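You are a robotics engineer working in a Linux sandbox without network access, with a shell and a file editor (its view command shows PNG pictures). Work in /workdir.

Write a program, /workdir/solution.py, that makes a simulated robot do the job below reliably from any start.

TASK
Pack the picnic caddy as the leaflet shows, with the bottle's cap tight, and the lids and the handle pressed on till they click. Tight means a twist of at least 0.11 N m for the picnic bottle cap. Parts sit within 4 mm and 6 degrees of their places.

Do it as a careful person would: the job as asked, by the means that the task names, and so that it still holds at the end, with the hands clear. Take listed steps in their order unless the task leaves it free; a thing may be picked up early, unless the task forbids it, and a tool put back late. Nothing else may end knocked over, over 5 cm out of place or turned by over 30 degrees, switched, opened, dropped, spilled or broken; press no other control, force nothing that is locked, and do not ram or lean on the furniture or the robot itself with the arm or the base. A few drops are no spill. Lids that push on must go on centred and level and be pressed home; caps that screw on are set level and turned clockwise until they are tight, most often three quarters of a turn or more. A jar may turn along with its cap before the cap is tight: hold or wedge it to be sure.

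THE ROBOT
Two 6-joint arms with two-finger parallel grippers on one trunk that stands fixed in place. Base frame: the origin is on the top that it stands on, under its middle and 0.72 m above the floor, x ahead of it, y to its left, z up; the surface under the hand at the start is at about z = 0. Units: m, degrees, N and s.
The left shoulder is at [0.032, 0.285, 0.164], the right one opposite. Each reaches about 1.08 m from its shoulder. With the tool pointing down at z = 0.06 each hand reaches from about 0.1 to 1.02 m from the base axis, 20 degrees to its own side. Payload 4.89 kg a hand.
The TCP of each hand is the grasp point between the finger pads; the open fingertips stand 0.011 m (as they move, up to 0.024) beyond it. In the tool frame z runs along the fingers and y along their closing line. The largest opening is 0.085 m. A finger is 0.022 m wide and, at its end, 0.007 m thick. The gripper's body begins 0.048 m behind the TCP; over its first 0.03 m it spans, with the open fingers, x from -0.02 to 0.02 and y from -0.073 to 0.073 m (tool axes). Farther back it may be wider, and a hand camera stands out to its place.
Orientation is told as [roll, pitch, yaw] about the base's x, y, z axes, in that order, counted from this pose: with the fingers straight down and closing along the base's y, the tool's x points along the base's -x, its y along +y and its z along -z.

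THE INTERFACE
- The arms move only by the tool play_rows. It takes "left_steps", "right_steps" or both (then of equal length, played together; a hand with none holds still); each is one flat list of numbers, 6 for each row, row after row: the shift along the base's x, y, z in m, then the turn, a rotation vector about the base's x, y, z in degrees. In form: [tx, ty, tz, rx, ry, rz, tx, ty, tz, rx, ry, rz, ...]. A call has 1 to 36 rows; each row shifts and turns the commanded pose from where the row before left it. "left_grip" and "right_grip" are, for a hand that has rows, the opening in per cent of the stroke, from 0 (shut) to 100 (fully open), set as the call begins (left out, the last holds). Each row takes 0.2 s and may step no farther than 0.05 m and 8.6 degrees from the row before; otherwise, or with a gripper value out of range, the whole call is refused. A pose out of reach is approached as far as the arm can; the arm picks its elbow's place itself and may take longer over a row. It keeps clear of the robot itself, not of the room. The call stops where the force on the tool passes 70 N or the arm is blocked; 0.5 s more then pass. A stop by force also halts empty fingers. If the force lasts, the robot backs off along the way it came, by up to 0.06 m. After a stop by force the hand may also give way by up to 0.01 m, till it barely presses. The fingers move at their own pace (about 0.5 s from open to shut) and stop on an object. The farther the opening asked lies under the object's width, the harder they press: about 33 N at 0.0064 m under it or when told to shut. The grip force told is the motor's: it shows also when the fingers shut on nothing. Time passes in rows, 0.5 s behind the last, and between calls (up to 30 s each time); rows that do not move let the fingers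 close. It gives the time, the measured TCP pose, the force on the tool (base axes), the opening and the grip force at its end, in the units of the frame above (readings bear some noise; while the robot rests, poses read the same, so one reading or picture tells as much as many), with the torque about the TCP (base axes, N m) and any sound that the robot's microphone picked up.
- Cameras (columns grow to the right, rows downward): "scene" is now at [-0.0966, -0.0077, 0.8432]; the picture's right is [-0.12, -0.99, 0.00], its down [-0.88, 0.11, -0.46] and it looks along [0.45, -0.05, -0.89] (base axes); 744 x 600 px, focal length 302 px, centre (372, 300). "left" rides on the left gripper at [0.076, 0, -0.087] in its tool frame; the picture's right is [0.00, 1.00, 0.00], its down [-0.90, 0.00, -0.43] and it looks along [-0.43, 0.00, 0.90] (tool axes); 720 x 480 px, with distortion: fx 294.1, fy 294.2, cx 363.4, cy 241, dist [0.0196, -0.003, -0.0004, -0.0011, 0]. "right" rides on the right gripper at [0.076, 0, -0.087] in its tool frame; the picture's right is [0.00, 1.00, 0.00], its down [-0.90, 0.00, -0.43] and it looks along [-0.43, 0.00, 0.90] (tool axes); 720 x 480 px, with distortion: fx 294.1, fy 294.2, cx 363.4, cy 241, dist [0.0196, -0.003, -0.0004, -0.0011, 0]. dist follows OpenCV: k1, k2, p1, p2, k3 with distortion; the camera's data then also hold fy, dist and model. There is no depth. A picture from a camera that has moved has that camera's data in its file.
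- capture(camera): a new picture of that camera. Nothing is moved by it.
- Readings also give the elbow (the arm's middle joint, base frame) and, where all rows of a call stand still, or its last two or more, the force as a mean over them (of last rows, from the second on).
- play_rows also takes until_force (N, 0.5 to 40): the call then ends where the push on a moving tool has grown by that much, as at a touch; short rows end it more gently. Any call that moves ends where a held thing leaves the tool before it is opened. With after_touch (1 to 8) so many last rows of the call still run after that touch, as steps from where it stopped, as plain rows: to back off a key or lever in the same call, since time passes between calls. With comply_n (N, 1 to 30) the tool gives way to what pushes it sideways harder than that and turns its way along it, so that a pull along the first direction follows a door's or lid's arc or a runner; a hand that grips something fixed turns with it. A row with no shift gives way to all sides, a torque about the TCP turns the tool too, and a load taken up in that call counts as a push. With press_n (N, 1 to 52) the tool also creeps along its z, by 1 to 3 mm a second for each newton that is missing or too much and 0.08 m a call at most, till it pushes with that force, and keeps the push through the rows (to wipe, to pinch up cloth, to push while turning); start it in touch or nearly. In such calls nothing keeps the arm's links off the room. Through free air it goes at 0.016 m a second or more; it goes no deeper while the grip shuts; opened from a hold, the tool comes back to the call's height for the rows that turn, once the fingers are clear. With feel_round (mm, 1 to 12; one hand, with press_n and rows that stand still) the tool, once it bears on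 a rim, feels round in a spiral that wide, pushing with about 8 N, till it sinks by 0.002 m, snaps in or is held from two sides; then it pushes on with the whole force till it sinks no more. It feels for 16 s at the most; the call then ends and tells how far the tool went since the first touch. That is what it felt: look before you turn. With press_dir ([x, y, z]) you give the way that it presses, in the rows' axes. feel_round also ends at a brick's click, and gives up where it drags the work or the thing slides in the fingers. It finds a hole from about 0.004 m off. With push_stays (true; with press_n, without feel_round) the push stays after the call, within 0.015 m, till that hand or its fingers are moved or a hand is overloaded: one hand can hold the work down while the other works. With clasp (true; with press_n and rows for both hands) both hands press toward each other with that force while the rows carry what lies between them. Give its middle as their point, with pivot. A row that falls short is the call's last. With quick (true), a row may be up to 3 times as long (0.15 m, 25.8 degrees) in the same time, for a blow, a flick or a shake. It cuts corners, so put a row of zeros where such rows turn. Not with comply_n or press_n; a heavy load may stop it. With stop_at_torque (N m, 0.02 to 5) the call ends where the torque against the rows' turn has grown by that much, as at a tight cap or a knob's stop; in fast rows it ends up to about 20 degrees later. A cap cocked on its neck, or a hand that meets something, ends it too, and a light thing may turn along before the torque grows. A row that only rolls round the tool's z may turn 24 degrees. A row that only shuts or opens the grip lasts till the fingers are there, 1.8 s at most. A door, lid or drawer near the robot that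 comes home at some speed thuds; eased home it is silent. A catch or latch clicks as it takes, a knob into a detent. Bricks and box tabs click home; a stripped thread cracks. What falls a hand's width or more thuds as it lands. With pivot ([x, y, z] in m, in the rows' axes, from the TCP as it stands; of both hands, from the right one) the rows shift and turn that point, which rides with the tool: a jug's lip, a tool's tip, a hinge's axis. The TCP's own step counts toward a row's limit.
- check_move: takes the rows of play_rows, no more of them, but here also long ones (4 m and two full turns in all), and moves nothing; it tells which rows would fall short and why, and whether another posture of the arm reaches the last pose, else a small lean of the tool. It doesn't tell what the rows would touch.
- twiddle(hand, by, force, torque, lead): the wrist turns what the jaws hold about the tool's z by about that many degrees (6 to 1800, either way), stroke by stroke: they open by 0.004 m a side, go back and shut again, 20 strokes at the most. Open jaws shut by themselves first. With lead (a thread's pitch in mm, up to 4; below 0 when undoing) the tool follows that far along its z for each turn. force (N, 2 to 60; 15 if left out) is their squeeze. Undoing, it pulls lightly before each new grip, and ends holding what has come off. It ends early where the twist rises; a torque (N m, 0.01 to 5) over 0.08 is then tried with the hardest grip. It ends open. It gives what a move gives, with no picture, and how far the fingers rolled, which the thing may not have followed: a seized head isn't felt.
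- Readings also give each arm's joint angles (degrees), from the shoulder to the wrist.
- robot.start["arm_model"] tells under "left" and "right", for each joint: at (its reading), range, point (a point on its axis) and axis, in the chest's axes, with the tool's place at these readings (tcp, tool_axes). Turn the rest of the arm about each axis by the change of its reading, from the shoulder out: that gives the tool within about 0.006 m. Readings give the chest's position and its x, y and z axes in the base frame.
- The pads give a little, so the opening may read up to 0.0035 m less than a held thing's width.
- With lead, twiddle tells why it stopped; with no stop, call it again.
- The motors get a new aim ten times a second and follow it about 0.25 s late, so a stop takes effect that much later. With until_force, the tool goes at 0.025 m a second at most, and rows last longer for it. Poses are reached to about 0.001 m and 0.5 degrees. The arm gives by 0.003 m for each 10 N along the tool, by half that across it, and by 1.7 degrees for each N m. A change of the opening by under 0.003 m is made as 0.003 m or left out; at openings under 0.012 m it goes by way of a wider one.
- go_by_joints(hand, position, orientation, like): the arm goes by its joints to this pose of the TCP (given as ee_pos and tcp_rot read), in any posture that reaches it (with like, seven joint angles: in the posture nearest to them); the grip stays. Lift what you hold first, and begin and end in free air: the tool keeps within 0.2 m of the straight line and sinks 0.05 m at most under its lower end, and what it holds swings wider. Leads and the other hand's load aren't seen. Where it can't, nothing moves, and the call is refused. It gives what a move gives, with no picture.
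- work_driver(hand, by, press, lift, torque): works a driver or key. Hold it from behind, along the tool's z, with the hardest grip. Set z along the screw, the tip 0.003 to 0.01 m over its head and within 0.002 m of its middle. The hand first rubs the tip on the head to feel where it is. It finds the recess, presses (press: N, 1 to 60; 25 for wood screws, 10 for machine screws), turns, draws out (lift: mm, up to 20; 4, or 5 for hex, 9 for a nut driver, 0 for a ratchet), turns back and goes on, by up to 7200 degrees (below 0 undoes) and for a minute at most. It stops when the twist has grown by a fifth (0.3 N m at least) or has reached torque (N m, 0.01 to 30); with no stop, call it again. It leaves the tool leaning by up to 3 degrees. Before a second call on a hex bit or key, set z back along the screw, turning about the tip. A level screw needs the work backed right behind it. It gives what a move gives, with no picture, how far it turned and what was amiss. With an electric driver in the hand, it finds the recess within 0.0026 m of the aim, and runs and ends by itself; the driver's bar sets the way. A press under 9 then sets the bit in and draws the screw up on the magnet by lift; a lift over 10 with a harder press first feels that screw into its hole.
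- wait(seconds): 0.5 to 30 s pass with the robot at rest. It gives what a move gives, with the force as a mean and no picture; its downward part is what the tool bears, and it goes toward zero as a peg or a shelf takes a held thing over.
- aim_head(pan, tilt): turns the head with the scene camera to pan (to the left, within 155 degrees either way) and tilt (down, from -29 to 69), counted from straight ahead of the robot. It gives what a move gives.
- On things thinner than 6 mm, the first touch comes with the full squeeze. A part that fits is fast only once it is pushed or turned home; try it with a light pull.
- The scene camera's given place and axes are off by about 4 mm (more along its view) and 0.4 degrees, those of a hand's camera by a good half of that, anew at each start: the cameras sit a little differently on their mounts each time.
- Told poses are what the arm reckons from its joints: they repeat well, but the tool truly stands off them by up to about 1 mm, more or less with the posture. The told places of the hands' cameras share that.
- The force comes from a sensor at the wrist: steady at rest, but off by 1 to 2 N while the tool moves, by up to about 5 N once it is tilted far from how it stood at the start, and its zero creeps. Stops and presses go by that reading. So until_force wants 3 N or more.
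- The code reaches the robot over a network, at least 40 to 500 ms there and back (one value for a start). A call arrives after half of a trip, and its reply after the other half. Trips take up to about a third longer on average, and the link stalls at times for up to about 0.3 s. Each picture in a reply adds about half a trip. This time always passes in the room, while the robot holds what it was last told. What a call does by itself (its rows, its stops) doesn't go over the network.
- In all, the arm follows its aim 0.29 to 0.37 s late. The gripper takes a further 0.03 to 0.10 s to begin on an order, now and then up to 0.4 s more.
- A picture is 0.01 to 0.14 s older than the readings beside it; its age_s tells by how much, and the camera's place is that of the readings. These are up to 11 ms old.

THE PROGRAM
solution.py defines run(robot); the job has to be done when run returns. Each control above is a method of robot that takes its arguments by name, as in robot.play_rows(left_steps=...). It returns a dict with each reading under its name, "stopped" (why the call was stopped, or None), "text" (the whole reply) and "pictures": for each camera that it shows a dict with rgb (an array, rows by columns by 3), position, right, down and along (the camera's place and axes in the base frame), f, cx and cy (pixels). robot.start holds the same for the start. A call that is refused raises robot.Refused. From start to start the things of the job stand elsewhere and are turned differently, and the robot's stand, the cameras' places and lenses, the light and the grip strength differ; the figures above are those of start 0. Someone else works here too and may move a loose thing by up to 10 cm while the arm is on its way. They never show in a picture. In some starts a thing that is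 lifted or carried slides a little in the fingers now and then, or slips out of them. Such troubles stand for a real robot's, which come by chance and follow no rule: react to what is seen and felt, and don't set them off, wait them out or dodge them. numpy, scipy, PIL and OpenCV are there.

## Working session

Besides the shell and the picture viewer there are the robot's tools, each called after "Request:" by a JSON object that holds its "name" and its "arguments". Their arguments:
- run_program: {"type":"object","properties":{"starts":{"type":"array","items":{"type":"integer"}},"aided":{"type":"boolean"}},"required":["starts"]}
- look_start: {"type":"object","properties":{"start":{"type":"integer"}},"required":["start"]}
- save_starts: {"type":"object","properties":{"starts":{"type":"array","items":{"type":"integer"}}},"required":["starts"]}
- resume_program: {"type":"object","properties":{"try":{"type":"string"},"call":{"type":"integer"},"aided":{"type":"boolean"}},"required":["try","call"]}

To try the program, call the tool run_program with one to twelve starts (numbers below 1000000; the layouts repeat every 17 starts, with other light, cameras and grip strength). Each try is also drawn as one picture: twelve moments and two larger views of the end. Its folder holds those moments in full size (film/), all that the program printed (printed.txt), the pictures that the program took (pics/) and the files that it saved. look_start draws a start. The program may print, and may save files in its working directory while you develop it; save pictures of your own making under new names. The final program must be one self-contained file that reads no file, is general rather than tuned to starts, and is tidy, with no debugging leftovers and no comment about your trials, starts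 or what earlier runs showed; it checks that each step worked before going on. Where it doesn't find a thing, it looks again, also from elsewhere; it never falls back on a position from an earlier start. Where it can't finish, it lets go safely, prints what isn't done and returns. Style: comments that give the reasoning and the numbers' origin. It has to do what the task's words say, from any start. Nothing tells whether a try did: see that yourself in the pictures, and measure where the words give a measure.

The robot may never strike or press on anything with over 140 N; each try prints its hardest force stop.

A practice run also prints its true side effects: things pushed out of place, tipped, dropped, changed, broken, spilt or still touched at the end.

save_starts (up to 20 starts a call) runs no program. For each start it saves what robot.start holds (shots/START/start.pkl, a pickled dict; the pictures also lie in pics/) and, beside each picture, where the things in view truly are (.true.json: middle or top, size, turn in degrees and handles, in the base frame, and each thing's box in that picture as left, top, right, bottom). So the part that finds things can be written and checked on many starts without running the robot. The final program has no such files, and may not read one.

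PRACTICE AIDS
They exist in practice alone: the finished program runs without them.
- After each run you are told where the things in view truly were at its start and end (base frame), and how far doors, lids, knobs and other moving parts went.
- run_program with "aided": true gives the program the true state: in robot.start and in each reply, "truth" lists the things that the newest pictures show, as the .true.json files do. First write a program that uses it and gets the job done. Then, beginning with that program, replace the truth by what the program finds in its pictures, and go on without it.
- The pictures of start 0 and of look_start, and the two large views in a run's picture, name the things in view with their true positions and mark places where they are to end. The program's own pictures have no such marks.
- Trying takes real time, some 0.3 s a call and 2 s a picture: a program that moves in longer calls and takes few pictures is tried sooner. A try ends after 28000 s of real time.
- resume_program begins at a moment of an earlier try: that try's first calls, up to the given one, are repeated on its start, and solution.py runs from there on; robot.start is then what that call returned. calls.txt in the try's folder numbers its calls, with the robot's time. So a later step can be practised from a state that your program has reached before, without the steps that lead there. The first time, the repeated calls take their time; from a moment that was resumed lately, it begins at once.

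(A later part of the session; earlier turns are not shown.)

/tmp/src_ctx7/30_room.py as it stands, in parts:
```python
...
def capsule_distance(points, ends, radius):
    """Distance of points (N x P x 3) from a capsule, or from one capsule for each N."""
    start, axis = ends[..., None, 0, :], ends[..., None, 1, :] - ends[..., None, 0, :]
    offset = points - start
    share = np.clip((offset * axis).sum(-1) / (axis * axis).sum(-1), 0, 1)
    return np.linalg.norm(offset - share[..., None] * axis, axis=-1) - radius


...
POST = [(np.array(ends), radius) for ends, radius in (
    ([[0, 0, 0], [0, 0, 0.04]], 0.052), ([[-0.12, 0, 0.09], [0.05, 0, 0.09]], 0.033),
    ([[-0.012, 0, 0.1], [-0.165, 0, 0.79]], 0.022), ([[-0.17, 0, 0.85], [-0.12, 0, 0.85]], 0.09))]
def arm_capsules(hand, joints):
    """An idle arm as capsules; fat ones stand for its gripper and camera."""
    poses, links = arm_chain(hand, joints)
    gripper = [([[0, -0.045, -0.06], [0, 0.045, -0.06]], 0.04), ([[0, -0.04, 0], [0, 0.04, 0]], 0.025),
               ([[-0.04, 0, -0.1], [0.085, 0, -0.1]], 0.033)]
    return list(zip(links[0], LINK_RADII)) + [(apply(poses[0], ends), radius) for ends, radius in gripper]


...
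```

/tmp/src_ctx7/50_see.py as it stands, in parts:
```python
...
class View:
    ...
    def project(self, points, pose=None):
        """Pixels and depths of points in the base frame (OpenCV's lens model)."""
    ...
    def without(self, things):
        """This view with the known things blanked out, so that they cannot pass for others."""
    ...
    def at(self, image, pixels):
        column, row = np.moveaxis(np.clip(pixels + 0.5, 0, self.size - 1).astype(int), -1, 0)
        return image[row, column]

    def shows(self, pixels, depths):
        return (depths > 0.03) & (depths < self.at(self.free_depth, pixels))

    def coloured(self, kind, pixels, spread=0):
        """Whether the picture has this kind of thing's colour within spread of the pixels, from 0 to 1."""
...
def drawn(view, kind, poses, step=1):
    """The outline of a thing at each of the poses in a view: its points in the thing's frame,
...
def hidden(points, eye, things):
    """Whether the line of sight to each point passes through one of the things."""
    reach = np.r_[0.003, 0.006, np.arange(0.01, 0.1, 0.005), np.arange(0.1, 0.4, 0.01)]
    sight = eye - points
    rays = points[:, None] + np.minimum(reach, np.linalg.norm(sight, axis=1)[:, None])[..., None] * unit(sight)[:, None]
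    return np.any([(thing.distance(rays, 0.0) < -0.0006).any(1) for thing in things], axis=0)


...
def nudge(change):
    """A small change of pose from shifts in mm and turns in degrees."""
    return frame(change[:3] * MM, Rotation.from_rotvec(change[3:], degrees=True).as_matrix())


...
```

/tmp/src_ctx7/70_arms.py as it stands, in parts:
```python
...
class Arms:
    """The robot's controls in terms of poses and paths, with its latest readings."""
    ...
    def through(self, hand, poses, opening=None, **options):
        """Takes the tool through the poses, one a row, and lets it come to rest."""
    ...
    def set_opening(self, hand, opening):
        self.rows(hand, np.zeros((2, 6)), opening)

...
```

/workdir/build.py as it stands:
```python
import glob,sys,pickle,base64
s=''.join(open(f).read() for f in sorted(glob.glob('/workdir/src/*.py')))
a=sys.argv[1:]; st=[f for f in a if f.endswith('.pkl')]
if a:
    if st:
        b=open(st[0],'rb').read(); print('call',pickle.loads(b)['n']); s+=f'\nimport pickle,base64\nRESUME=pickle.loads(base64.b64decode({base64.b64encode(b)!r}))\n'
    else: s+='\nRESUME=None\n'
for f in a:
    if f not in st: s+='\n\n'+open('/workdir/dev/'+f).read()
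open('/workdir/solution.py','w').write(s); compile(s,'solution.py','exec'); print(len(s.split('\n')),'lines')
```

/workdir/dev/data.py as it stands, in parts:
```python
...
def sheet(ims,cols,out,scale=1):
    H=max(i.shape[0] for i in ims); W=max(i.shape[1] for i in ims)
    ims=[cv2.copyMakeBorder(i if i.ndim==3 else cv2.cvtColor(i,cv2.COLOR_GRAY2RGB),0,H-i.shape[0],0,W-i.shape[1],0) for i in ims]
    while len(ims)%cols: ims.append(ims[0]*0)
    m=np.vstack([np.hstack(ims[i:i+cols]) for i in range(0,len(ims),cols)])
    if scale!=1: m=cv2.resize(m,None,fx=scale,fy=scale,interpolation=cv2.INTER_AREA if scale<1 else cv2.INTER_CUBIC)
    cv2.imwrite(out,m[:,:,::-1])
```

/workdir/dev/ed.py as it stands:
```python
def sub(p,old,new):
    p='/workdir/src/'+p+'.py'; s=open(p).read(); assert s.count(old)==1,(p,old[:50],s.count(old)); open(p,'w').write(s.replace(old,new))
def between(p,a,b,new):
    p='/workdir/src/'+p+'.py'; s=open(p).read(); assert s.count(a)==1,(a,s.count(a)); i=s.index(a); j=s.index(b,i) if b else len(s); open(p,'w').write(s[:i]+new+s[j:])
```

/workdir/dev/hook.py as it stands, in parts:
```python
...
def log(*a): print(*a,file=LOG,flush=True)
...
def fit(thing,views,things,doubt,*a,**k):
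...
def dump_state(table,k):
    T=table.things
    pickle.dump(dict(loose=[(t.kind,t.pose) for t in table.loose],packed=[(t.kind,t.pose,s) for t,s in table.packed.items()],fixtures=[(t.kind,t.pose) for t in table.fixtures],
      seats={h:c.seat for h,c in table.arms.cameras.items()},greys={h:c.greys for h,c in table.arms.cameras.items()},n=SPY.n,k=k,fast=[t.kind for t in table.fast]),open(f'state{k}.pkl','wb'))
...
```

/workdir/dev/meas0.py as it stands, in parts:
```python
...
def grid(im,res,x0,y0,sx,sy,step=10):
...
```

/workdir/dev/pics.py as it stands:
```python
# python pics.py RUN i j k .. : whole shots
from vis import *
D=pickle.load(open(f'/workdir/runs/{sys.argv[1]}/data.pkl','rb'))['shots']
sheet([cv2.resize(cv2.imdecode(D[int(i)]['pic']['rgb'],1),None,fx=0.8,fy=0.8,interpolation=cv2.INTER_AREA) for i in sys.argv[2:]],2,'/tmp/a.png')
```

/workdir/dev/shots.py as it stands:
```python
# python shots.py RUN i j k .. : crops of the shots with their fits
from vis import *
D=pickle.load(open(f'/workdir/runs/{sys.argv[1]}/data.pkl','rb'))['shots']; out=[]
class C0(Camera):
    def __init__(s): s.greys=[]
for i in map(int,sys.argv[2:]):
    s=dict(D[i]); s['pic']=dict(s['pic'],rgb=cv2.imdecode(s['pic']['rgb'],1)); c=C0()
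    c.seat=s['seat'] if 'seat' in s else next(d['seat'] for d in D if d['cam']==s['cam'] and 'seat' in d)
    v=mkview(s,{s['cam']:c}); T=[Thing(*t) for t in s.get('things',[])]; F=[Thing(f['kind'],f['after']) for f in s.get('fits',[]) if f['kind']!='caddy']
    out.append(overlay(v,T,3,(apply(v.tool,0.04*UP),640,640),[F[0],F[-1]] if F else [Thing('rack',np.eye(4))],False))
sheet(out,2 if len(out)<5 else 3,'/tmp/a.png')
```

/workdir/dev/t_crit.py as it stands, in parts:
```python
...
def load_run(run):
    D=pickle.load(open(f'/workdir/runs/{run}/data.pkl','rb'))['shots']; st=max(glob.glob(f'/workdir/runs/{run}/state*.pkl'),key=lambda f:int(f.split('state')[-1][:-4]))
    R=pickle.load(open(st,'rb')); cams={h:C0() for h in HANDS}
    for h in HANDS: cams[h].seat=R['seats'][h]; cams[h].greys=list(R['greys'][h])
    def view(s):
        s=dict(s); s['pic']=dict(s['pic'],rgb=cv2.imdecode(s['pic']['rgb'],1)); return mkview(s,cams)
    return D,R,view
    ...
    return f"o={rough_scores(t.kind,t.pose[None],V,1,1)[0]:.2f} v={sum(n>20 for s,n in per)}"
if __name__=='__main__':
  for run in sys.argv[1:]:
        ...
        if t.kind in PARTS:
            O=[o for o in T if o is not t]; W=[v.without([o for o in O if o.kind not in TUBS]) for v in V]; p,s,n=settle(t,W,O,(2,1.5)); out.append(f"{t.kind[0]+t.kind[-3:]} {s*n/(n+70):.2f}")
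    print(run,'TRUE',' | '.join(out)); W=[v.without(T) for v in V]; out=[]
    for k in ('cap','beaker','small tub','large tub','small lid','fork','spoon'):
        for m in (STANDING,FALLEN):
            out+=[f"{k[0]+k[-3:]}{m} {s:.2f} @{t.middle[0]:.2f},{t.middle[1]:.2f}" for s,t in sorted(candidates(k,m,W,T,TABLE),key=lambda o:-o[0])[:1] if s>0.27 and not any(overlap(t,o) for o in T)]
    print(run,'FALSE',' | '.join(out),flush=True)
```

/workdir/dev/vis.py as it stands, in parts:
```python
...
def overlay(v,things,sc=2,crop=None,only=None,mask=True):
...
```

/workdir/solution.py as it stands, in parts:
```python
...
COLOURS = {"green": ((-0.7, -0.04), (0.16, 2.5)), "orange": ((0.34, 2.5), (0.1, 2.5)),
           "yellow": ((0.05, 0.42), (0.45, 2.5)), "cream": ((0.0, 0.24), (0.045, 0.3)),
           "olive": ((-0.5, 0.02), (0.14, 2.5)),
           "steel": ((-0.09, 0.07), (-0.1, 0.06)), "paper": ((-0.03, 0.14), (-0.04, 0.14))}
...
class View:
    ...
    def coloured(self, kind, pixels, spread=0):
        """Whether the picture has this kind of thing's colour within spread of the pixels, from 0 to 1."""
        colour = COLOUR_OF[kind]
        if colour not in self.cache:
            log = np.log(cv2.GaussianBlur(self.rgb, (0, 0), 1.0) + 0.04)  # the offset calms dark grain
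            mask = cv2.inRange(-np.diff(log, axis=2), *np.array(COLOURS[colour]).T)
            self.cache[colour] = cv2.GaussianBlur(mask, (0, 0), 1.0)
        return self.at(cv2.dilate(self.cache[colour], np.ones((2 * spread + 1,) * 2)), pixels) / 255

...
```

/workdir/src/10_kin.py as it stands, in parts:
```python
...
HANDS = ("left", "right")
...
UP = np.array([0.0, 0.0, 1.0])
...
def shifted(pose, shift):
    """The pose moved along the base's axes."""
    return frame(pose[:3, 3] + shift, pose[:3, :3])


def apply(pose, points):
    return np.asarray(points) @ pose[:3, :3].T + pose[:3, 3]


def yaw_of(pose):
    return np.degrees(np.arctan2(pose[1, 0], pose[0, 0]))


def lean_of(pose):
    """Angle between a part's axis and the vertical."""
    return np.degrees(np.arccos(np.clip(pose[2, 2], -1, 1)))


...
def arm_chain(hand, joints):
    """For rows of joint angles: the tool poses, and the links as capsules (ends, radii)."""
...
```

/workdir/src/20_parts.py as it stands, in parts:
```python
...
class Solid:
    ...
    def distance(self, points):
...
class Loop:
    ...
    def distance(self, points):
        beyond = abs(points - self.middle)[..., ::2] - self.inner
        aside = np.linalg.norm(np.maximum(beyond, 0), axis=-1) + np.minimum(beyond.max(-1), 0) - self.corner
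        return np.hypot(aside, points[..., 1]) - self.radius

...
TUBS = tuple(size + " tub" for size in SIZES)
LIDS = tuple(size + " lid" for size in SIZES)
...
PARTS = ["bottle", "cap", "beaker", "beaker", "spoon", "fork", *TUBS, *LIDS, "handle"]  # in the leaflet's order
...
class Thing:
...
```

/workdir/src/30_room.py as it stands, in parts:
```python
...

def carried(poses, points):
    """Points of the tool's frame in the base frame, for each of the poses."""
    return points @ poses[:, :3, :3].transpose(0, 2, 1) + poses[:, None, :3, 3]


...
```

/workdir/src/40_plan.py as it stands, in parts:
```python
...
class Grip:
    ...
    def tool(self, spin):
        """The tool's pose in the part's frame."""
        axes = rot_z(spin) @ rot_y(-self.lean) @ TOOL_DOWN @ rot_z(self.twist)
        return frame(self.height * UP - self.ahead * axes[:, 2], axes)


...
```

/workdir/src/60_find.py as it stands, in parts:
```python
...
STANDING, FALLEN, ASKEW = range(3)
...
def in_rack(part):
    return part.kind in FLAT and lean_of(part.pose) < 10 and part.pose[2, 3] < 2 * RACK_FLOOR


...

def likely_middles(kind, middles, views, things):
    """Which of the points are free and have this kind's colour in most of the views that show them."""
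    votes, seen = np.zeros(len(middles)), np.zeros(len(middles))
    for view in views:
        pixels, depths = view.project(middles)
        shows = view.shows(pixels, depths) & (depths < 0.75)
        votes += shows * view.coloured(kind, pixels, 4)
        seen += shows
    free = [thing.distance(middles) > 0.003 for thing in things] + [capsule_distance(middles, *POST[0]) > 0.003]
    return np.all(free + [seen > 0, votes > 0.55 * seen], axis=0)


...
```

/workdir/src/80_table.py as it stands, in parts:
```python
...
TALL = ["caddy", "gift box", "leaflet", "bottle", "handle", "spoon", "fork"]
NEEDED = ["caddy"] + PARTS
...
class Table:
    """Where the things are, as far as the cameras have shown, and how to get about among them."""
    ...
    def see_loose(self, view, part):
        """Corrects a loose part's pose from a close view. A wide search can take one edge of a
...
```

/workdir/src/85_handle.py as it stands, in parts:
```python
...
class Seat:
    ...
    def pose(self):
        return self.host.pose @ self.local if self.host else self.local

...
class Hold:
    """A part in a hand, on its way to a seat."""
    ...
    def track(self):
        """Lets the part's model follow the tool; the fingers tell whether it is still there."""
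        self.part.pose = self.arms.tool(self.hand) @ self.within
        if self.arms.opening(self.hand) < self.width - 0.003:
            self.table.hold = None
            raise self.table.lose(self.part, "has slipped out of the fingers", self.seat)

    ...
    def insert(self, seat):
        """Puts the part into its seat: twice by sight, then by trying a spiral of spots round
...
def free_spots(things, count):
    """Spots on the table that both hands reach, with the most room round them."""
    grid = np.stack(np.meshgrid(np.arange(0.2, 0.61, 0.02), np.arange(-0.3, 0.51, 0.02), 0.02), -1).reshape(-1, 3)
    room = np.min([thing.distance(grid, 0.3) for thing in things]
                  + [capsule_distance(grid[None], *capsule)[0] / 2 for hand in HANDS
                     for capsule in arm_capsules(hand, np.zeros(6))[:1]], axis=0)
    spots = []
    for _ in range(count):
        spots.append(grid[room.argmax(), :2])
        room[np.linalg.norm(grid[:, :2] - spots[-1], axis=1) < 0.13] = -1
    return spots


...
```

```bash
cd /workdir && python - <<'E'
import sys; sys.path.insert(0,'dev')
from ed import *
sub('30_room','''def carried(poses, points):''','''FOOTINGS = POST[:1] + [arm_capsules(hand, np.zeros(6))[0] for hand in HANDS]  # where the robot stands on the table


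def carried(poses, points):''')
sub('60_find','''    free = [thing.distance(middles) > 0.003 for thing in things] + [capsule_distance(middles, *POST[0]) > 0.003]
    return np.all(free + [seen > 0, votes > 0.55 * seen], axis=0)''','''    return (room_at(middles, things) > 0.003) & (seen > 0) & (votes > 0.55 * seen)''')
sub('60_find','''def likely_middles(''','''def room_at(points, things, far=0.1):
    """How far each point is from the nearest of the things and of the robot's footings."""
    return np.min([thing.distance(points, far) for thing in things]
                  + [capsule_distance(points, *footing) for footing in FOOTINGS], axis=0)


def likely_middles(''')
sub('85_handle','''    room = np.min([thing.distance(grid, 0.3) for thing in things]
                  + [capsule_distance(grid[None], *capsule)[0] / 2 for hand in HANDS
                     for capsule in arm_capsules(hand, np.zeros(6))[:1]], axis=0)
''','''    room = np.minimum(room_at(grid, things, 0.3), room_at(grid, []) / 2)  # close to its own footing an arm is clumsy
''')
E
cat > dev/drop2.py <<'E'
# dev only: lets parts fall as early as the chance slips do; a step that cannot be done is skipped
DROPS=None
_carry=Hold.carry; _follow=Arms.follow; _lift=Hold.lift; _fetch=fetch
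def rng():
    global DROPS,RNG
    if DROPS is None:
        RNG=np.random.default_rng(); ks=['bottle','spoon','fork','handle',RNG.choice(TUBS),RNG.choice(LIDS+('cap',))]
        DROPS={k:(0 if RNG.random()<0.5 else RNG.uniform(0.1,0.6)) for k in ks}; log('DROPS',DROPS)
    return RNG
def let_fall(self,poses):
    a=self.arms; h=self.hand; log('DROP',self.part.kind); a.through(h,poses,self.grip.width+0.004); a.set_opening(h,max(self.grip.width-0.008,0)); SPY.wait(seconds=2.0)
    SPY.capture(camera='scene'); log('    true',[(t['kind'],t['centre'],t['yaw'],t['tilt']) for t in SPY.truth if t['kind']==self.part.kind])
def lift(self,height):
    rng()
    if DROPS.get(self.part.kind)!=0: return _lift(self,height)
    del DROPS[self.part.kind]; _lift(self,RNG.uniform(0.03,0.055)); let_fall(self,[shifted(self.arms.tool(self.hand),z*UP) for z in (0.008,0.016)]); self.track()
def carry(self,seat):
    if self.part.kind not in DROPS: return _carry(self,seat)
    f=DROPS.pop(self.part.kind)
    def follow(a,sweep,path):
        Arms.follow=_follow; k=max(int(len(path)*f),2); _follow(a,sweep,path[:k]); let_fall(self,arm_chain(self.hand,path[k:k+4])[0])
    Arms.follow=follow
    try: _carry(self,seat)
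    finally: Arms.follow=_follow
def fetch(table,kind,seat):
    try: _fetch(table,kind,seat)
    except Setback as e:
        if 'no way to take' in str(e): dump_state(table,'_'+kind.replace(' ','')); PARTS.remove(kind); NEEDED.remove(kind); log('SETBACK SKIPPED',kind)
        raise
Hold.carry=carry; Hold.lift=lift
E
python build.py hook.py drop2.py
```

```text
2092 lines
```

Request:
{"name": "run_program", "arguments": {"starts": [14,15,16,3], "aided": true}}

```text
start 14: the program crashed; ended at 819 s after 333 calls; force stops 0; side effects: none; picture: runs/029_start14/film.png
truly, at the start (base frame, m): picnic caddy middle [0.324, -0.241, 0.018], turned 160.0 degrees; small picnic tub middle [0.452, 0.019, 0.025], turned 70.0 degrees; medium picnic tub middle [0.1, 0.111, 0.03], turned 165.0 degrees; large picnic tub middle [0.186, 0.301, 0.035], turned -143.0 degrees; picnic bottle middle [0.583, -0.413, 0.083], turned -139.0 degrees; picnic beaker middle [0.539, -0.223, 0.034], turned 137.0 degrees; picnic beaker middle [0.322, 0.207, 0.034], turned 6.0 degrees; small tub lid middle [0.282, -0.054, 0.007], turned 178.0 degrees; medium tub lid middle [0.492, 0.225, 0.007], turned -52.0 degrees; large tub lid middle [0.063, -0.09, 0.007], turned -169.0 degrees; picnic bottle cap middle [0.237, -0.615, 0.011], turned 18.0 degrees; picnic gift box middle [0.71, -0.7, 0.105], turned -86.0 degrees; leaflet middle [0.679, 0.087, 0.133], turned -91.0 degrees
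truly, at the end (base frame, m): picnic caddy middle [0.324, -0.241, 0.018], turned 160.0 degrees; small picnic tub middle [0.452, 0.019, 0.025], turned 70.0 degrees; medium picnic tub middle [0.1, 0.111, 0.03], turned 165.0 degrees; large picnic tub middle [0.186, 0.301, 0.035], turned -143.0 degrees; picnic bottle middle [0.388, -0.305, 0.089], turned -121.0 degrees; picnic beaker middle [0.235, -0.252, 0.077], turned 157.0 degrees; picnic beaker middle [0.235, -0.251, 0.04], turned 7.0 degrees; picnic fork middle [0.283, -0.556, 0.074], turned -90.0 degrees; picnic spoon middle [0.278, -0.504, 0.073], turned -90.0 degrees; small tub lid middle [0.282, -0.054, 0.007], turned 178.0 degrees; medium tub lid middle [0.492, 0.225, 0.007], turned -52.0 degrees; large tub lid middle [0.063, -0.09, 0.007], turned -169.0 degrees; picnic bottle cap middle [0.388, -0.305, 0.165], turned 26.0 degrees; caddy handle middle [0.42, -0.55, 0.108], turned -90.0 degrees
Setback: the bottle has slipped out of the fingers.
Not done: pack the spoon, pack the fork, pack the small tub, pack the medium tub, pack the large tub, pack the small lid, press the small lid home, pack the medium lid, press the medium lid home, pack the large lid, press the large lid home, pack the handle, press the handle home.
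calls 333 shots 95 sim 818s real 744s
Traceback (most recent call last):
  File "solution.py", line 2034, in run
    try: _run(SPY)
         ~~~~^^^^^
  File "solution.py", line 1986, in run
    work(table)
    ~~~~^^^^^^^
  File "solution.py", line 1975, in work
    step(table, argument)
    ~~~~^^^^^^^^^^^^^^^^^
  File "solution.py", line 1832, in pack
    fetch(table, kind, seat)
    ~~~~~^^^^^^^^^^^^^^^^^^^
  File "solution.py", line 2087, in fetch
    try: _fetch(table,kind,seat)
         ~~~~~~^^^^^^^^^^^^^^^^^
  File "solution.py", line 1783, in fetch
    if kind not in table.unsure and take(table, parts, seat):
                                    ~~~~^^^^^^^^^^^^^^^^^^^^
  File "solution.py", line 1698, in take
    plan = come_over(table, plans, seat.rise)
  File "solution.py", line 1669, in come_over
    table.see_loose(view, part)
    ~~~~~~~~~~~~~~~^^^^^^^^^^^^
  File "solution.py", line 1386, in see_loose
    starts = [part.pose @ nudge(np.array([0, 0, 0, lean, 0, 0])) for lean in (0, *(-6, 6) * in_rack(part))]
                                                                                  ~~~~~~~~^~~~~~~~~~~~~~~
TypeError: can't multiply sequence by non-int of type 'numpy.bool'

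start 15: the program crashed; ended at 448 s after 246 calls; force stops 0; side effects: none; picture: runs/029_start15/film.png
truly, at the start (base frame, m): picnic caddy middle [0.289, -0.136, 0.018], turned 130.0 degrees; small picnic tub middle [0.539, 0.343, 0.025], turned -175.0 degrees; medium picnic tub middle [0.401, 0.171, 0.03], turned 78.0 degrees; large picnic tub middle [0.328, 0.285, 0.035], turned 73.0 degrees; picnic bottle middle [0.506, -0.055, 0.083], turned 129.0 degrees; picnic beaker middle [0.509, -0.165, 0.034], turned -69.0 degrees; picnic beaker middle [0.42, 0.071, 0.034], turned -176.0 degrees; picnic fork middle [0.282, -0.406, 0.074], turned -90.0 degrees; picnic spoon middle [0.278, -0.354, 0.073], turned -90.0 degrees; small tub lid middle [0.243, 0.208, 0.007], turned 174.0 degrees; medium tub lid middle [0.177, 0.095, 0.007], turned -136.0 degrees; large tub lid middle [0.234, 0.442, 0.007], turned 142.0 degrees; picnic bottle cap middle [0.35, -0.497, 0.011], turned -112.0 degrees; caddy handle middle [0.42, -0.4, 0.108], turned -90.0 degrees; leaflet middle [0.685, 0.234, 0.133], turned -89.0 degrees; picnic gift box middle [0.71, -0.55, 0.105], turned -86.0 degrees
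truly, at the end (base frame, m): picnic caddy middle [0.289, -0.136, 0.018], turned 130.0 degrees; small picnic tub middle [0.539, 0.343, 0.025], turned -175.0 degrees; medium picnic tub middle [0.401, 0.171, 0.03], turned 78.0 degrees; large picnic tub middle [0.328, 0.285, 0.035], turned 73.0 degrees; picnic bottle middle [0.311, -0.222, 0.089], turned 81.0 degrees; picnic beaker middle [0.207, -0.1, 0.04], turned -59.0 degrees; picnic beaker middle [0.207, -0.1, 0.077], turned -132.0 degrees; picnic fork middle [0.282, -0.406, 0.074], turned -90.0 degrees; picnic spoon middle [0.278, -0.354, 0.073], turned -90.0 degrees; small tub lid middle [0.243, 0.208, 0.007], turned 174.0 degrees; medium tub lid middle [0.177, 0.095, 0.007], turned -136.0 degrees; large tub lid middle [0.234, 0.442, 0.007], turned 142.0 degrees; picnic bottle cap middle [0.311, -0.222, 0.165], turned -108.0 degrees; caddy handle middle [0.42, -0.4, 0.108], turned -90.0 degrees
Setback: the bottle has slipped out of the fingers.
Setback: the cap has slipped out of the fingers.
Not done: pack the spoon, pack the fork, pack the small tub, pack the medium tub, pack the large tub, pack the small lid, press the small lid home, pack the medium lid, press the medium lid home, pack the large lid, press the large lid home, pack the handle, press the handle home.
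calls 246 shots 67 sim 448s real 415s
Traceback (most recent call last):
  File "solution.py", line 2034, in run
    try: _run(SPY)
         ~~~~^^^^^
  File "solution.py", line 1986, in run
    work(table)
    ~~~~^^^^^^^
  File "solution.py", line 1975, in work
    step(table, argument)
    ~~~~^^^^^^^^^^^^^^^^^
  File "solution.py", line 1832, in pack
    fetch(table, kind, seat)
    ~~~~~^^^^^^^^^^^^^^^^^^^
  File "solution.py", line 2087, in fetch
    try: _fetch(table,kind,seat)
         ~~~~~~^^^^^^^^^^^^^^^^^
  File "solution.py", line 1783, in fetch
    if kind not in table.unsure and take(table, parts, seat):
                                    ~~~~^^^^^^^^^^^^^^^^^^^^
  File "solution.py", line 1698, in take
    plan = come_over(table, plans, seat.rise)
  File "solution.py", line 1669, in come_over
    table.see_loose(view, part)
    ~~~~~~~~~~~~~~~^^^^^^^^^^^^
  File "solution.py", line 1386, in see_loose
    starts = [part.pose @ nudge(np.array([0, 0, 0, lean, 0, 0])) for lean in (0, *(-6, 6) * in_rack(part))]
                                                                                  ~~~~~~~~^~~~~~~~~~~~~~~
TypeError: can't multiply sequence by non-int of type 'numpy.bool'

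start 16: the program crashed; ended at 485 s after 252 calls; force stops 0; side effects: none; picture: runs/029_start16/film.png
truly, at the start (base frame, m): picnic caddy middle [0.281, -0.241, 0.018], turned 146.0 degrees; small picnic tub middle [0.257, 0.168, 0.025], turned -84.0 degrees; medium picnic tub middle [0.331, 0.37, 0.03], turned 125.0 degrees; large picnic tub middle [0.426, -0.053, 0.035], turned 156.0 degrees; picnic bottle middle [0.519, -0.23, 0.083], turned 143.0 degrees; picnic beaker middle [0.187, -0.05, 0.034], turned -113.0 degrees; picnic beaker middle [0.222, 0.251, 0.034], turned 76.0 degrees; small tub lid middle [0.35, 0.16, 0.007], turned 180.0 degrees; medium tub lid middle [0.437, 0.177, 0.007], turned -91.0 degrees; large tub lid middle [0.256, 0.068, 0.007], turned -53.0 degrees; picnic bottle cap middle [0.443, -0.491, 0.011], turned -56.0 degrees; caddy handle middle [0.37, -0.45, 0.108], turned -90.0 degrees; leaflet middle [0.648, 0.132, 0.133], turned -87.0 degrees; picnic gift box middle [0.66, -0.6, 0.105], turned -86.0 degrees
truly, at the end (base frame, m): picnic caddy middle [0.281, -0.241, 0.018], turned 146.0 degrees; small picnic tub middle [0.257, 0.168, 0.025], turned -84.0 degrees; medium picnic tub middle [0.331, 0.37, 0.03], turned 125.0 degrees; large picnic tub middle [0.426, -0.053, 0.035], turned 156.0 degrees; picnic bottle middle [0.325, -0.318, 0.089], turned 152.0 degrees; picnic beaker middle [0.192, -0.228, 0.04], turned -100.0 degrees; picnic beaker middle [0.192, -0.228, 0.077], turned 102.0 degrees; picnic fork middle [0.232, -0.456, 0.074], turned -90.0 degrees; picnic spoon middle [0.228, -0.404, 0.073], turned -90.0 degrees; small tub lid middle [0.35, 0.16, 0.007], turned 180.0 degrees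; medium tub lid middle [0.437, 0.177, 0.007], turned -91.0 degrees; large tub lid middle [0.256, 0.068, 0.007], turned -53.0 degrees; picnic bottle cap middle [0.325, -0.318, 0.165], turned -12.0 degrees; caddy handle middle [0.37, -0.45, 0.108], turned -90.0 degrees
Setback: the bottle has slipped out of the fingers.
Setback: the cap has slipped out of the fingers.
Not done: pack the spoon, pack the fork, pack the small tub, pack the medium tub, pack the large tub, pack the small lid, press the small lid home, pack the medium lid, press the medium lid home, pack the large lid, press the large lid home, pack the handle, press the handle home.
calls 252 shots 67 sim 485s real 424s
Traceback (most recent call last):
  File "solution.py", line 2034, in run
    try: _run(SPY)
         ~~~~^^^^^
  File "solution.py", line 1986, in run
    work(table)
    ~~~~^^^^^^^
  File "solution.py", line 1975, in work
    step(table, argument)
    ~~~~^^^^^^^^^^^^^^^^^
  File "solution.py", line 1832, in pack
    fetch(table, kind, seat)
    ~~~~~^^^^^^^^^^^^^^^^^^^
  File "solution.py", line 2087, in fetch
    try: _fetch(table,kind,seat)
         ~~~~~~^^^^^^^^^^^^^^^^^
  File "solution.py", line 1783, in fetch
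    if kind not in table.unsure and take(table, parts, seat):
                                    ~~~~^^^^^^^^^^^^^^^^^^^^
  File "solution.py", line 1698, in take
    plan = come_over(table, plans, seat.rise)
  File "solution.py", line 1669, in come_over
    table.see_loose(view, part)
    ~~~~~~~~~~~~~~~^^^^^^^^^^^^
  File "solution.py", line 1386, in see_loose
    starts = [part.pose @ nudge(np.array([0, 0, 0, lean, 0, 0])) for lean in (0, *(-6, 6) * in_rack(part))]
                                                                                  ~~~~~~~~^~~~~~~~~~~~~~~
TypeError: can't multiply sequence by non-int of type 'numpy.bool'

start 3: the program crashed; ended at 486 s after 219 calls; force stops 0; side effects: none; picture: runs/029_start3/film.png
truly, at the start (base frame, m): picnic caddy middle [0.319, -0.044, 0.018], turned 10.0 degrees; small picnic tub middle [0.429, 0.129, 0.025], turned 90.0 degrees; medium picnic tub middle [0.346, 0.328, 0.03], turned 117.0 degrees; large picnic tub middle [0.305, 0.138, 0.035], turned -92.0 degrees; picnic bottle middle [0.424, -0.203, 0.083], turned -100.0 degrees; picnic beaker middle [0.511, 0.047, 0.034], turned 131.0 degrees; picnic fork middle [0.282, -0.456, 0.074], turned -90.0 degrees; picnic spoon middle [0.278, -0.404, 0.073], turned -90.0 degrees; small tub lid middle [0.505, 0.223, 0.007], turned 86.0 degrees; medium tub lid middle [0.18, 0.139, 0.007], turned 2.0 degrees; large tub lid middle [0.173, 0.296, 0.007], turned 1.0 degrees; picnic bottle cap middle [0.315, -0.29, 0.011], turned 23.0 degrees; caddy handle middle [0.42, -0.45, 0.108], turned -90.0 degrees; leaflet middle [0.668, 0.211, 0.133], turned -92.0 degrees; picnic gift box middle [0.71, -0.6, 0.105], turned -86.0 degrees
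truly, at the end (base frame, m): picnic caddy middle [0.319, -0.044, 0.018], turned 10.0 degrees; small picnic tub middle [0.429, 0.129, 0.025], turned 90.0 degrees; medium picnic tub middle [0.346, 0.328, 0.03], turned 117.0 degrees; large picnic tub middle [0.305, 0.138, 0.035], turned -92.0 degrees; picnic bottle middle [0.232, -0.017, 0.089], turned -100.0 degrees; picnic beaker middle [0.39, 0.01, 0.077], turned 176.0 degrees; picnic beaker middle [0.39, 0.009, 0.04], turned 130.0 degrees; picnic fork middle [0.282, -0.456, 0.074], turned -90.0 degrees; picnic spoon middle [0.278, -0.404, 0.073], turned -90.0 degrees; small tub lid middle [0.505, 0.223, 0.007], turned 86.0 degrees; medium tub lid middle [0.18, 0.139, 0.007], turned 2.0 degrees; large tub lid middle [0.173, 0.296, 0.007], turned 1.0 degrees; picnic bottle cap middle [0.232, -0.017, 0.165], turned 65.0 degrees; caddy handle middle [0.42, -0.45, 0.108], turned -90.0 degrees
Setback: the bottle has slipped out of the fingers.
Not done: pack the spoon, pack the fork, pack the small tub, pack the medium tub, pack the large tub, pack the small lid, press the small lid home, pack the medium lid, press the medium lid home, pack the large lid, press the large lid home, pack the handle, press the handle home.
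calls 219 shots 59 sim 486s real 418s
Traceback (most recent call last):
  File "solution.py", line 2034, in run
    try: _run(SPY)
         ~~~~^^^^^
  File "solution.py", line 1986, in run
    work(table)
    ~~~~^^^^^^^
  File "solution.py", line 1975, in work
    step(table, argument)
    ~~~~^^^^^^^^^^^^^^^^^
  File "solution.py", line 1832, in pack
    fetch(table, kind, seat)
    ~~~~~^^^^^^^^^^^^^^^^^^^
  File "solution.py", line 2087, in fetch
    try: _fetch(table,kind,seat)
         ~~~~~~^^^^^^^^^^^^^^^^^
  File "solution.py", line 1783, in fetch
    if kind not in table.unsure and take(table, parts, seat):
                                    ~~~~^^^^^^^^^^^^^^^^^^^^
  File "solution.py", line 1698, in take
    plan = come_over(table, plans, seat.rise)
  File "solution.py", line 1669, in come_over
    table.see_loose(view, part)
    ~~~~~~~~~~~~~~~^^^^^^^^^^^^
  File "solution.py", line 1386, in see_loose
    starts = [part.pose @ nudge(np.array([0, 0, 0, lean, 0, 0])) for lean in (0, *(-6, 6) * in_rack(part))]
                                                                                  ~~~~~~~~^~~~~~~~~~~~~~~
TypeError: can't multiply sequence by non-int of type 'numpy.bool'
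```

```bash
cd /workdir && python - <<'E'
import sys; sys.path.insert(0,'dev')
from ed import *
sub('80_table','''        starts = [part.pose @ nudge(np.array([0, 0, 0, lean, 0, 0])) for lean in (0, *(-6, 6) * in_rack(part))]
''','''        starts = [part.pose @ nudge(np.array([0, 0, 0, lean, 0, 0])) for lean in ([0, -6, 6] if in_rack(part) else [0])]
''')
E
./sm 029 | cut -c1-700; grep -h -A4 "^DROP " runs/029*/log.txt | grep true; grep "search" runs/029_start14/log.txt | cut -c1-200; cat > dev/t_loose.py <<'E'
from t_crit import *
D,R,view=load_run(sys.argv[1])
for s in D:
    if s['tag']==sys.argv[2] and s.get('fits') and s['fits'][0]['kind']==sys.argv[2] and s['state'][s['cam']+'_grip_width']>0.08:
        f=s['fits'][0]; table=Table(None); table.fixtures=[Thing(*t) for t in s['things'] if t[0]!=f['kind']]; p=Thing(f['kind'],f['before'])
        try: table.see_loose(view(s),p); print(f"{f['share']:.2f}",p.middle*1000,lean_of(p.pose),[t['centre'] for t in s['truth'] if t['kind']==p.kind])
        except Setback as e: print(e)
E
cd dev; OMP_NUM_THREADS=1 python t_loose.py 028_start16 spoon
```

```text
-- runs/029_start14
bottle <r0> DROP !!the bottle has slipped out of the fingers;bottle <r0> z0;cap <r15> z0;tighten the cap <r0> turned 36 sank 0.61 TNone turned 245 sank 1.81 TNone turned 455 sank 3.71 TNone turned 665 sank 5.31 TNone turned 722 sank 5.61 Tone;beaker <l0> z0;beaker <r0> z1;spoon <r0>
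-- runs/029_start15
bottle <r0> DROP !!the bottle has slipped out of the fingers;bottle <r0> z0;cap <r0> DROP !!the cap has slipped out of the fingers;cap <r0> <r0> z0;tighten the cap <r0> turned 132 sank 0.17 TNone turned 342 sank 3.27 TNone turned 551 sank 4.27 TNone turned 718 sank 5.37 Tone;beaker <r0> z0;beaker <r0> z0;spoon <r0>
-- runs/029_start16
bottle <r0> DROP !!the bottle has slipped out of the fingers;bottle <r0> z0;cap <r0> DROP !!the cap has slipped out of the fingers;cap <r0> <r15> z1;tighten the cap <r0> turned 210 sank 2.19 TNone turned 419 sank 4.29 TNone turned 629 sank 8.49 TNone turned 723 sank 6.49 Tone;beaker <l0> z-1;beaker <r0> z0;spoon <l0>
-- runs/029_start3
bottle <r0> DROP !!the bottle has slipped out of the fingers;bottle <r0> z0;cap <l0> z0;tighten the cap <r0> turned 209 sank 1.37 TNone turned 420 sank 3.07 TNone turned 630 sank 5.17 TNone turned 727 sank 5.77 Tone;beaker <l0> z0;beaker <r20> z0;spoon <r0>
   search ['gift box', 'caddy', 'leaflet', 'bottle', 'handle', 'spoon', 'fork'] 8 20s (7, 'least', [(0.36, 'leaflet'), (0.44, 'fork'), (0.51, 'gift box')])
   search ['gift box', 'caddy', 'leaflet', 'bottle', 'handle', 'spoon', 'fork', 'cap', 'beaker', 'beaker', 'small tub', 'medium tub', 'large tub', 'small lid', 'medium lid', 'large lid'] 20 77s (15, '
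   search ['cap'] 24 9s []
   search ['cap'] 28 11s []
   search ['cap'] 32 13s []
   search ['cap'] 36 13s []
   search ['cap'] 40 15s []
   search ['cap'] 44 16s []
   search ['cap'] 48 19s []
   search ['cap'] 52 21s []
   search ['cap'] 56 26s []
   search ['cap'] 56 24s [('cap', array([ 236., -615.,   10.]), 0)]
   search ['bottle'] 3 0s [('bottle', array([ 582., -412.,   83.]), 0)]
0.57 [ 228.074 -403.896   73.48 ] 1.3503336399964643 [[0.228, -0.404, 0.073]]
0.56 [ 228.115 -403.896   73.481] 1.3036519448809603 [[0.228, -0.404, 0.073]]
0.76 [ 265.635 -205.459   39.613] 91.93090818147444 [[0.266, -0.206, 0.039]]
0.74 [ 265.473 -205.267   39.613] 91.93090818147444 [[0.266, -0.206, 0.039]]
0.04 [ 276.404 -248.041   73.692] 7.006926230808159 [[0.277, -0.247, 0.074]]
the spoon is not where it was
```

```bash
cd /workdir/dev; cat > t_x.py <<'E'
from t_crit import *
D,R,view=load_run('029_start14'); T=[Thing(*t) for t in R['loose']+R['fixtures']]; cap=[t for t in T if t.kind=='cap'][0]; ims=[]
for i,s in enumerate(D):
    if s['tag']=='':
        v=view(s); p,sh,n=fit(cap,[v.without([t for t in T if t is not cap and t.kind not in TUBS])],T,[1e-3,0,0,0,0,0],(1.5,))
        if n>10: print(i,s['cam'],f'{sh:.2f}',n,end='; '); ims.append(overlay(v,T,2,(cap.middle,200,160),[cap]))
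D,R,view=load_run('028_start16')
S=[s for s in D if s['tag']=='spoon' and s.get('fits') and s['fits'][0]['kind']=='spoon' and s['state'][s['cam']+'_grip_width']>0.08]
sheet(ims[:12],6,'/tmp/a.png')
for s in S[-2:]: p=s['fits'][0]['before']; print(p[:3,3]*1000,lean_of(p),yaw_of(p),p[:3,2])
E
OMP_NUM_THREADS=1 python t_x.py
```

```text
4 right 0.29 62; 6 right 0.23 37; 7 right 0.35 45; 17 right 0.26 33; 18 right 0.83 15; 19 right 0.59 14; 24 right 0.30 24; 25 right 0.28 39; 27 right 0.52 33; 32 right 0.33 31; 40 right 0.27 62; 41 right 0.28 44; 43 right 0.29 62; 44 right 0.41 61; 45 right 0.32 61; 46 right 0.25 61; 47 right 0.32 61; [ 281.378 -240.722    5.756] 2.091309789151873e-06 -34.186747116516926 [0. 0. 1.]
[ 271.574 -257.903    5.   ] 1.7651598355233393 -20.78677034198696 [0.01  0.029 1.   ]
```

View /tmp/a.png

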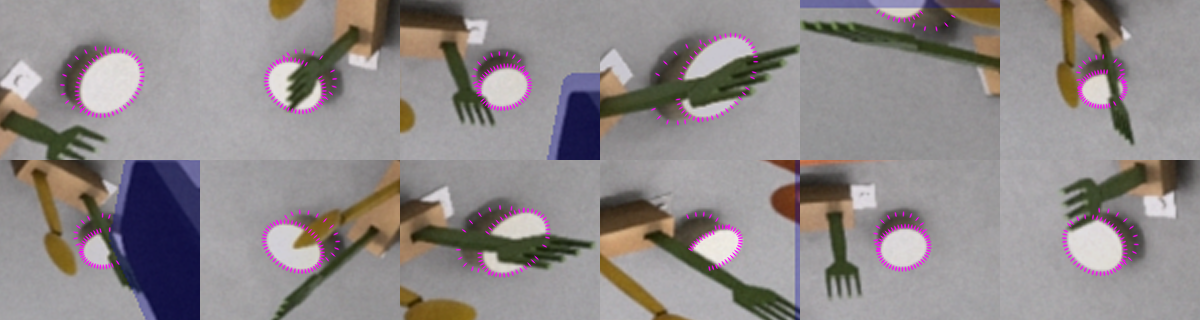

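```bash
cd /workdir/dev; cat > t_col.py <<'E'
from t_crit import *
for run in sys.argv[1:]:
    D,R,view=load_run(run); T=[Thing(*t) for t in R['loose']+R['fixtures']]; V=[view(s) for s in D if s['tag']==''][:20]; out=[]
    for t in T:
        if t.kind in ('cap',):
            C=[]
            for v in V:
                p=apply(t.pose,t.height*UP)[None]; px,d=v.project(p)
                if v.shows(px,d)[0] and not hidden(p,v.pose[:3,3],T)[0] and d[0]<0.6:
                    c=v.at(cv2.GaussianBlur(v.rgb,(0,0),1.5),px)[0]; C.append([*-np.diff(np.log(c+0.04)),c.mean()])
            C=np.array(C); out.append(f'cap {np.median(C,0).round(2)} min {C.min(0).round(2)}')
    for k in ('beaker','small tub','small lid','fork','spoon'):
        t=[t for t in T if t.kind==k][0]; s=[]
        for v in V:
            P,px,n,seen=(a[0] for a in drawn(v,k,t.pose[None]))
            if seen.sum()>20 and np.linalg.norm(v.pose[:3,3]-t.middle)<0.6: seen[seen]=~hidden(apply(t.pose,P[seen]),v.pose[:3,3],T); s+=list(v.coloured(k,px[seen]-1.5*n[seen]))
        out.append(f'{k[0]+k[-3:]} {np.mean(s):.2f}')
    print(run[4:],' '.join(out).replace('  ',' '),flush=True)
E
export OMP_NUM_THREADS=1; python t_col.py $(cd ../runs; ls -d 02[4789]*) 2>&1 | sed 's/start//'
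```

```text
numpy/_core/fromnumeric.py:3860: RuntimeWarning: Mean of empty slice.
  return _methods._mean(a, axis=axis, dtype=dtype,
numpy/_core/_methods.py:144: RuntimeWarning: invalid value encountered in scalar divide
  ret = ret.dtype.type(ret / rcount)
52 cap [0.06 0.07 1.86] min [0.06 0.07 1.86] bker 0.96 stub nan slid 0.95 fork 0.62 soon 0.64
53 cap [0.06 0.16 0.93] min [0.05 0.12 0.79] bker 0.97 stub 1.00 slid 0.98 fork 0.69 soon 0.81
54 cap [0.06 0.11 1.66] min [0.05 0.1 1.58] bker 0.97 stub 0.99 slid 0.98 fork 0.67 soon 0.80
64 cap [0.06 0.13 1.51] min [0.06 0.12 1.42] bker 0.96 stub 0.98 slid 0.93 fork 0.70 soon 0.87
69 cap [0.06 0.07 1.63] min [0.05 0.06 1.61] bker 0.94 stub 1.00 slid 0.95 fork 0.64 soon 0.65
73 cap [0.06 0.15 0.99] min [0.06 0.15 0.92] bker 0.97 stub 1.00 slid 0.95 fork 0.60 soon 0.77
76 cap [0.06 0.14 1.55] min [0.06 0.12 1.41] bker 0.95 stub 1.00 slid 0.98 fork 0.79 soon 0.78
77 cap [0.07 0.11 1.31] min [0.06 0.1 1.12] bker 0.96 stub 1.00 slid 0.94 fork 0.51 soon 0.73
78 cap [0.06 0.14 1.38] min [0.06 0.13 1.34] bker 0.97 stub 1.00 slid 0.94 fork 0.63 soon 0.81
11 cap [0.06 0.13 1.49] min [0.05 0.12 1.43] bker 0.88 stub 1.00 slid 0.98 fork 0.71 soon 0.84
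14 cap [0.08 0.09 0.54] min [0.08 0.09 0.54] bker 0.97 stub 1.00 slid 0.95 fork 0.60 soon 0.77
15 cap [0.06 0.13 1.66] min [0.06 0.12 1.61] bker 0.97 stub 1.00 slid 0.95 fork 0.63 soon 0.85
16 cap [0.07 0.13 1.43] min [0.06 0.13 1.38] bker 0.91 stub 1.00 slid 0.97 fork 0.63 soon 0.89
14 cap [0.02 0.02 1.63] min [-0.09 -0.  0.47] bker 0.96 stub 1.00 slid 0.96 fork 0.58 soon 0.76
15 cap [0.06 0.12 1.65] min [0.06 0.11 1.61] bker 0.97 stub 1.00 slid 0.93 fork 0.63 soon 0.85
16 cap [0.07 0.13 1.44] min [0.06 0.12 1.37] bker 0.93 stub 1.00 slid 0.97 fork 0.62 soon 0.88
3 cap [0.06 0.11 1.74] min [0.05 0.09 1.55] bker 0.97 stub 0.99 slid 0.98 fork 0.66 soon 0.79
```

```bash
cd /workdir && python - <<'E'
import sys; sys.path.insert(0,'dev')
from ed import *
sub('50_see','''            mask = cv2.inRange(-np.diff(log, axis=2), *np.array(COLOURS[colour]).T)
''','''            mask, white = (cv2.inRange(-np.diff(log, axis=2), *np.array(COLOURS[name]).T) for name in (colour, "paper"))
            if colour == "cream":  # under a lamp it bleaches, and is then 1.3 to 1.9 times as bright as the table
                mask |= white * (self.rgb.mean(2) > 1.3)
''')
E
cd dev; export OMP_NUM_THREADS=1 OPENBLAS_NUM_THREADS=1; (timeout 570 python t_crit.py 029_start14 027_start73 > /tmp/c1.txt 2>&1 & timeout 570 python t_crit.py 024_start52 028_start16 > /tmp/c2.txt 2>&1; wait); cat /tmp/c1.txt /tmp/c2.txt | sed 's/ | / /g'; cd ..; python - <<'E'
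s=open('/workdir/dev/drop2.py').read()
s=s.replace("SPY.capture(camera='scene');","SPY.capture(camera=h);").replace("ks=['bottle','spoon'","ks=['spoon'").replace("a.through(h,poses,self.grip.width+0.004)","a.through(h,poses,self.grip.width+0.005)")
open('/workdir/dev/drop2.py','w').write(s)
E
python build.py hook.py drop2.py; python -m pyflakes solution.py 2>&1 | head
```

```text
029_start14 TRUE hdle 0.61 soon 0.72 fork 0.57 bker 0.76 bker 0.74 slid 0.79 llid 0.79 mlid 0.76 mtub 0.68 ltub 0.66 stub 0.65 ccap 0.77 btle 0.61
029_start14 FALSE ccap1 0.27 @0.83,0.64
024_start52 TRUE btle 0.47 hdle 0.56 soon 0.50 fork 0.55 ccap 0.67 bker 0.66 bker 0.66 mlid 0.71 slid 0.69 llid 0.66 mtub 0.57 ltub 0.49 stub 0.50
024_start52 FALSE ccap1 0.36 @0.83,0.64 stub1 0.45 @0.80,0.88 ltub0 0.27 @0.03,0.03 ltub1 0.42 @0.65,0.90
028_start16 TRUE btle 0.54 hdle 0.55 soon 0.63 fork 0.51 ccap 0.76 bker 0.78 bker 0.65 llid 0.73 mlid 0.71 slid 0.65 stub 0.64 mtub 0.63 ltub 0.60
028_start16 FALSE ccap1 0.42 @0.73,0.61 stub1 0.34 @0.51,0.81 ltub1 0.29 @0.50,0.81
2094 lines
python3.13: No module named pyflakes
```

```bash
cd /workdir/dev; python - <<'E'
s=open('t_crit.py').read()
s=s.replace("if __name__","""def ring(t,V):
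    a=np.radians(np.arange(0,360,15)); P=np.c_[np.cos(a),np.sin(a),0*a]*(t.bound+0.025)+t.middle*[1,1,0]; hit=n=0
    for v in V:
        px,d=v.project(P); sh=v.shows(px,d)&(d<0.75); hit+=(sh*v.coloured('small tub',px)).sum(); n+=sh.sum()
    return hit/max(n,1)
if __name__""").replace("s*n/(n+70):.2f}","s*n/(n+70):.2f}/{ring(t,[v.without([o for o in O if o.kind in TALL]) for v in V]):.2f}").replace("{s:.2f} @","{s:.2f}/{ring(t,W):.2f} @").replace("('cap','beaker','small tub','large tub','small lid','fork','spoon')","('cap','small tub','large tub')").replace("for m in (STANDING,FALLEN)","for m in (FALLEN,)").replace("[:1]","[:2]")
open('t_crit.py','w').write(s)
E
export OMP_NUM_THREADS=1 OPENBLAS_NUM_THREADS=1; (timeout 570 python t_crit.py 028_start14 027_start73 024_start54 027_start76 > /tmp/c1.txt 2>&1 & timeout 570 python t_crit.py 024_start52 028_start16 027_start77 028_start11 > /tmp/c2.txt 2>&1; wait); cat /tmp/c1.txt /tmp/c2.txt | sed 's/ | / /g; s/0\././g; s/[a-z]\{4\} //g'
```

```text
028_start14 TRUE .58/.94 .65/.90 .70/.97 .55/.97 .72/.90 .75/1.00 .18/.27 .72/.99 .72/1.00 .68/1.00 .64/1.00 .61/1.00 .59/1.00
028_start14 FALSE ccap1 .32/.43 @.75,.51 ccap1 .31/.92 @.24,-.61 stub1 .34/.21 @.63,.87 stub1 .33/.41 @.75,.52 ltub1 .34/.35 @.74,.53
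027_start73 TRUE .56/.94 .64/.80 .71/.96 .59/.97 .82/.95 .79/.94 .72/.98 .79/1.00 .79/1.00 .78/1.00 .70/1.00 .64/1.00 .64/.93
027_start73 FALSE ccap1 .35/.18 @.76,.55 ccap1 .35/.15 @.77,.54 stub1 .38/.15 @.77,.54 ltub1 .32/.28 @.60,.77 ltub1 .30/.27 @.60,.79
024_start54 TRUE .62/.95 .67/.89 .70/.92 .59/.96 .76/.99 .72/.87 .69/.85 .79/1.00 .76/1.00 .67/.99 .64/.99 .64/1.00 .63/1.00
024_start54 FALSE ccap1 .34/.41 @.78,.61 ccap1 .34/.21 @.79,.63 stub1 .36/.97 @.48,-.03 stub1 .35/.97 @.48,-.01 ltub1 .33/.97 @.49,-.03
024_start52 TRUE .47/.90 .56/.88 .50/.90 .55/.95 .67/.97 .66/.84 .66/.92 .71/1.00 .69/1.00 .66/1.00 .57/1.00 .49/1.00 .50/1.00
024_start52 FALSE ccap1 .36/.44 @.83,.64 ccap1 .33/.46 @.83,.63 stub1 .45/.11 @.80,.88 stub1 .44/.10 @.80,.85 ltub1 .42/.45 @.65,.90
028_start16 TRUE .54/.95 .55/.82 .63/.89 .51/.95 .76/1.00 .78/.96 .65/.87 .73/1.00 .71/1.00 .65/1.00 .64/.97 .63/1.00 .60/1.00
028_start16 FALSE ccap1 .42/.33 @.73,.61 ccap1 .40/.49 @.72,.59 stub1 .34/.24 @.51,.81 ltub1 .29/.24 @.50,.81
027_start77 TRUE .52/.89 .55/.85 .60/.90 .47/.93 .72/1.00 .70/.92 .67/.94 .71/1.00 .64/1.00 .57/1.00 .53/.96 .49/1.00 .49/1.00
027_start77 FALSE ccap1 .29/.48 @.75,.70 ccap1 .27/.72 @.08,-.69
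```

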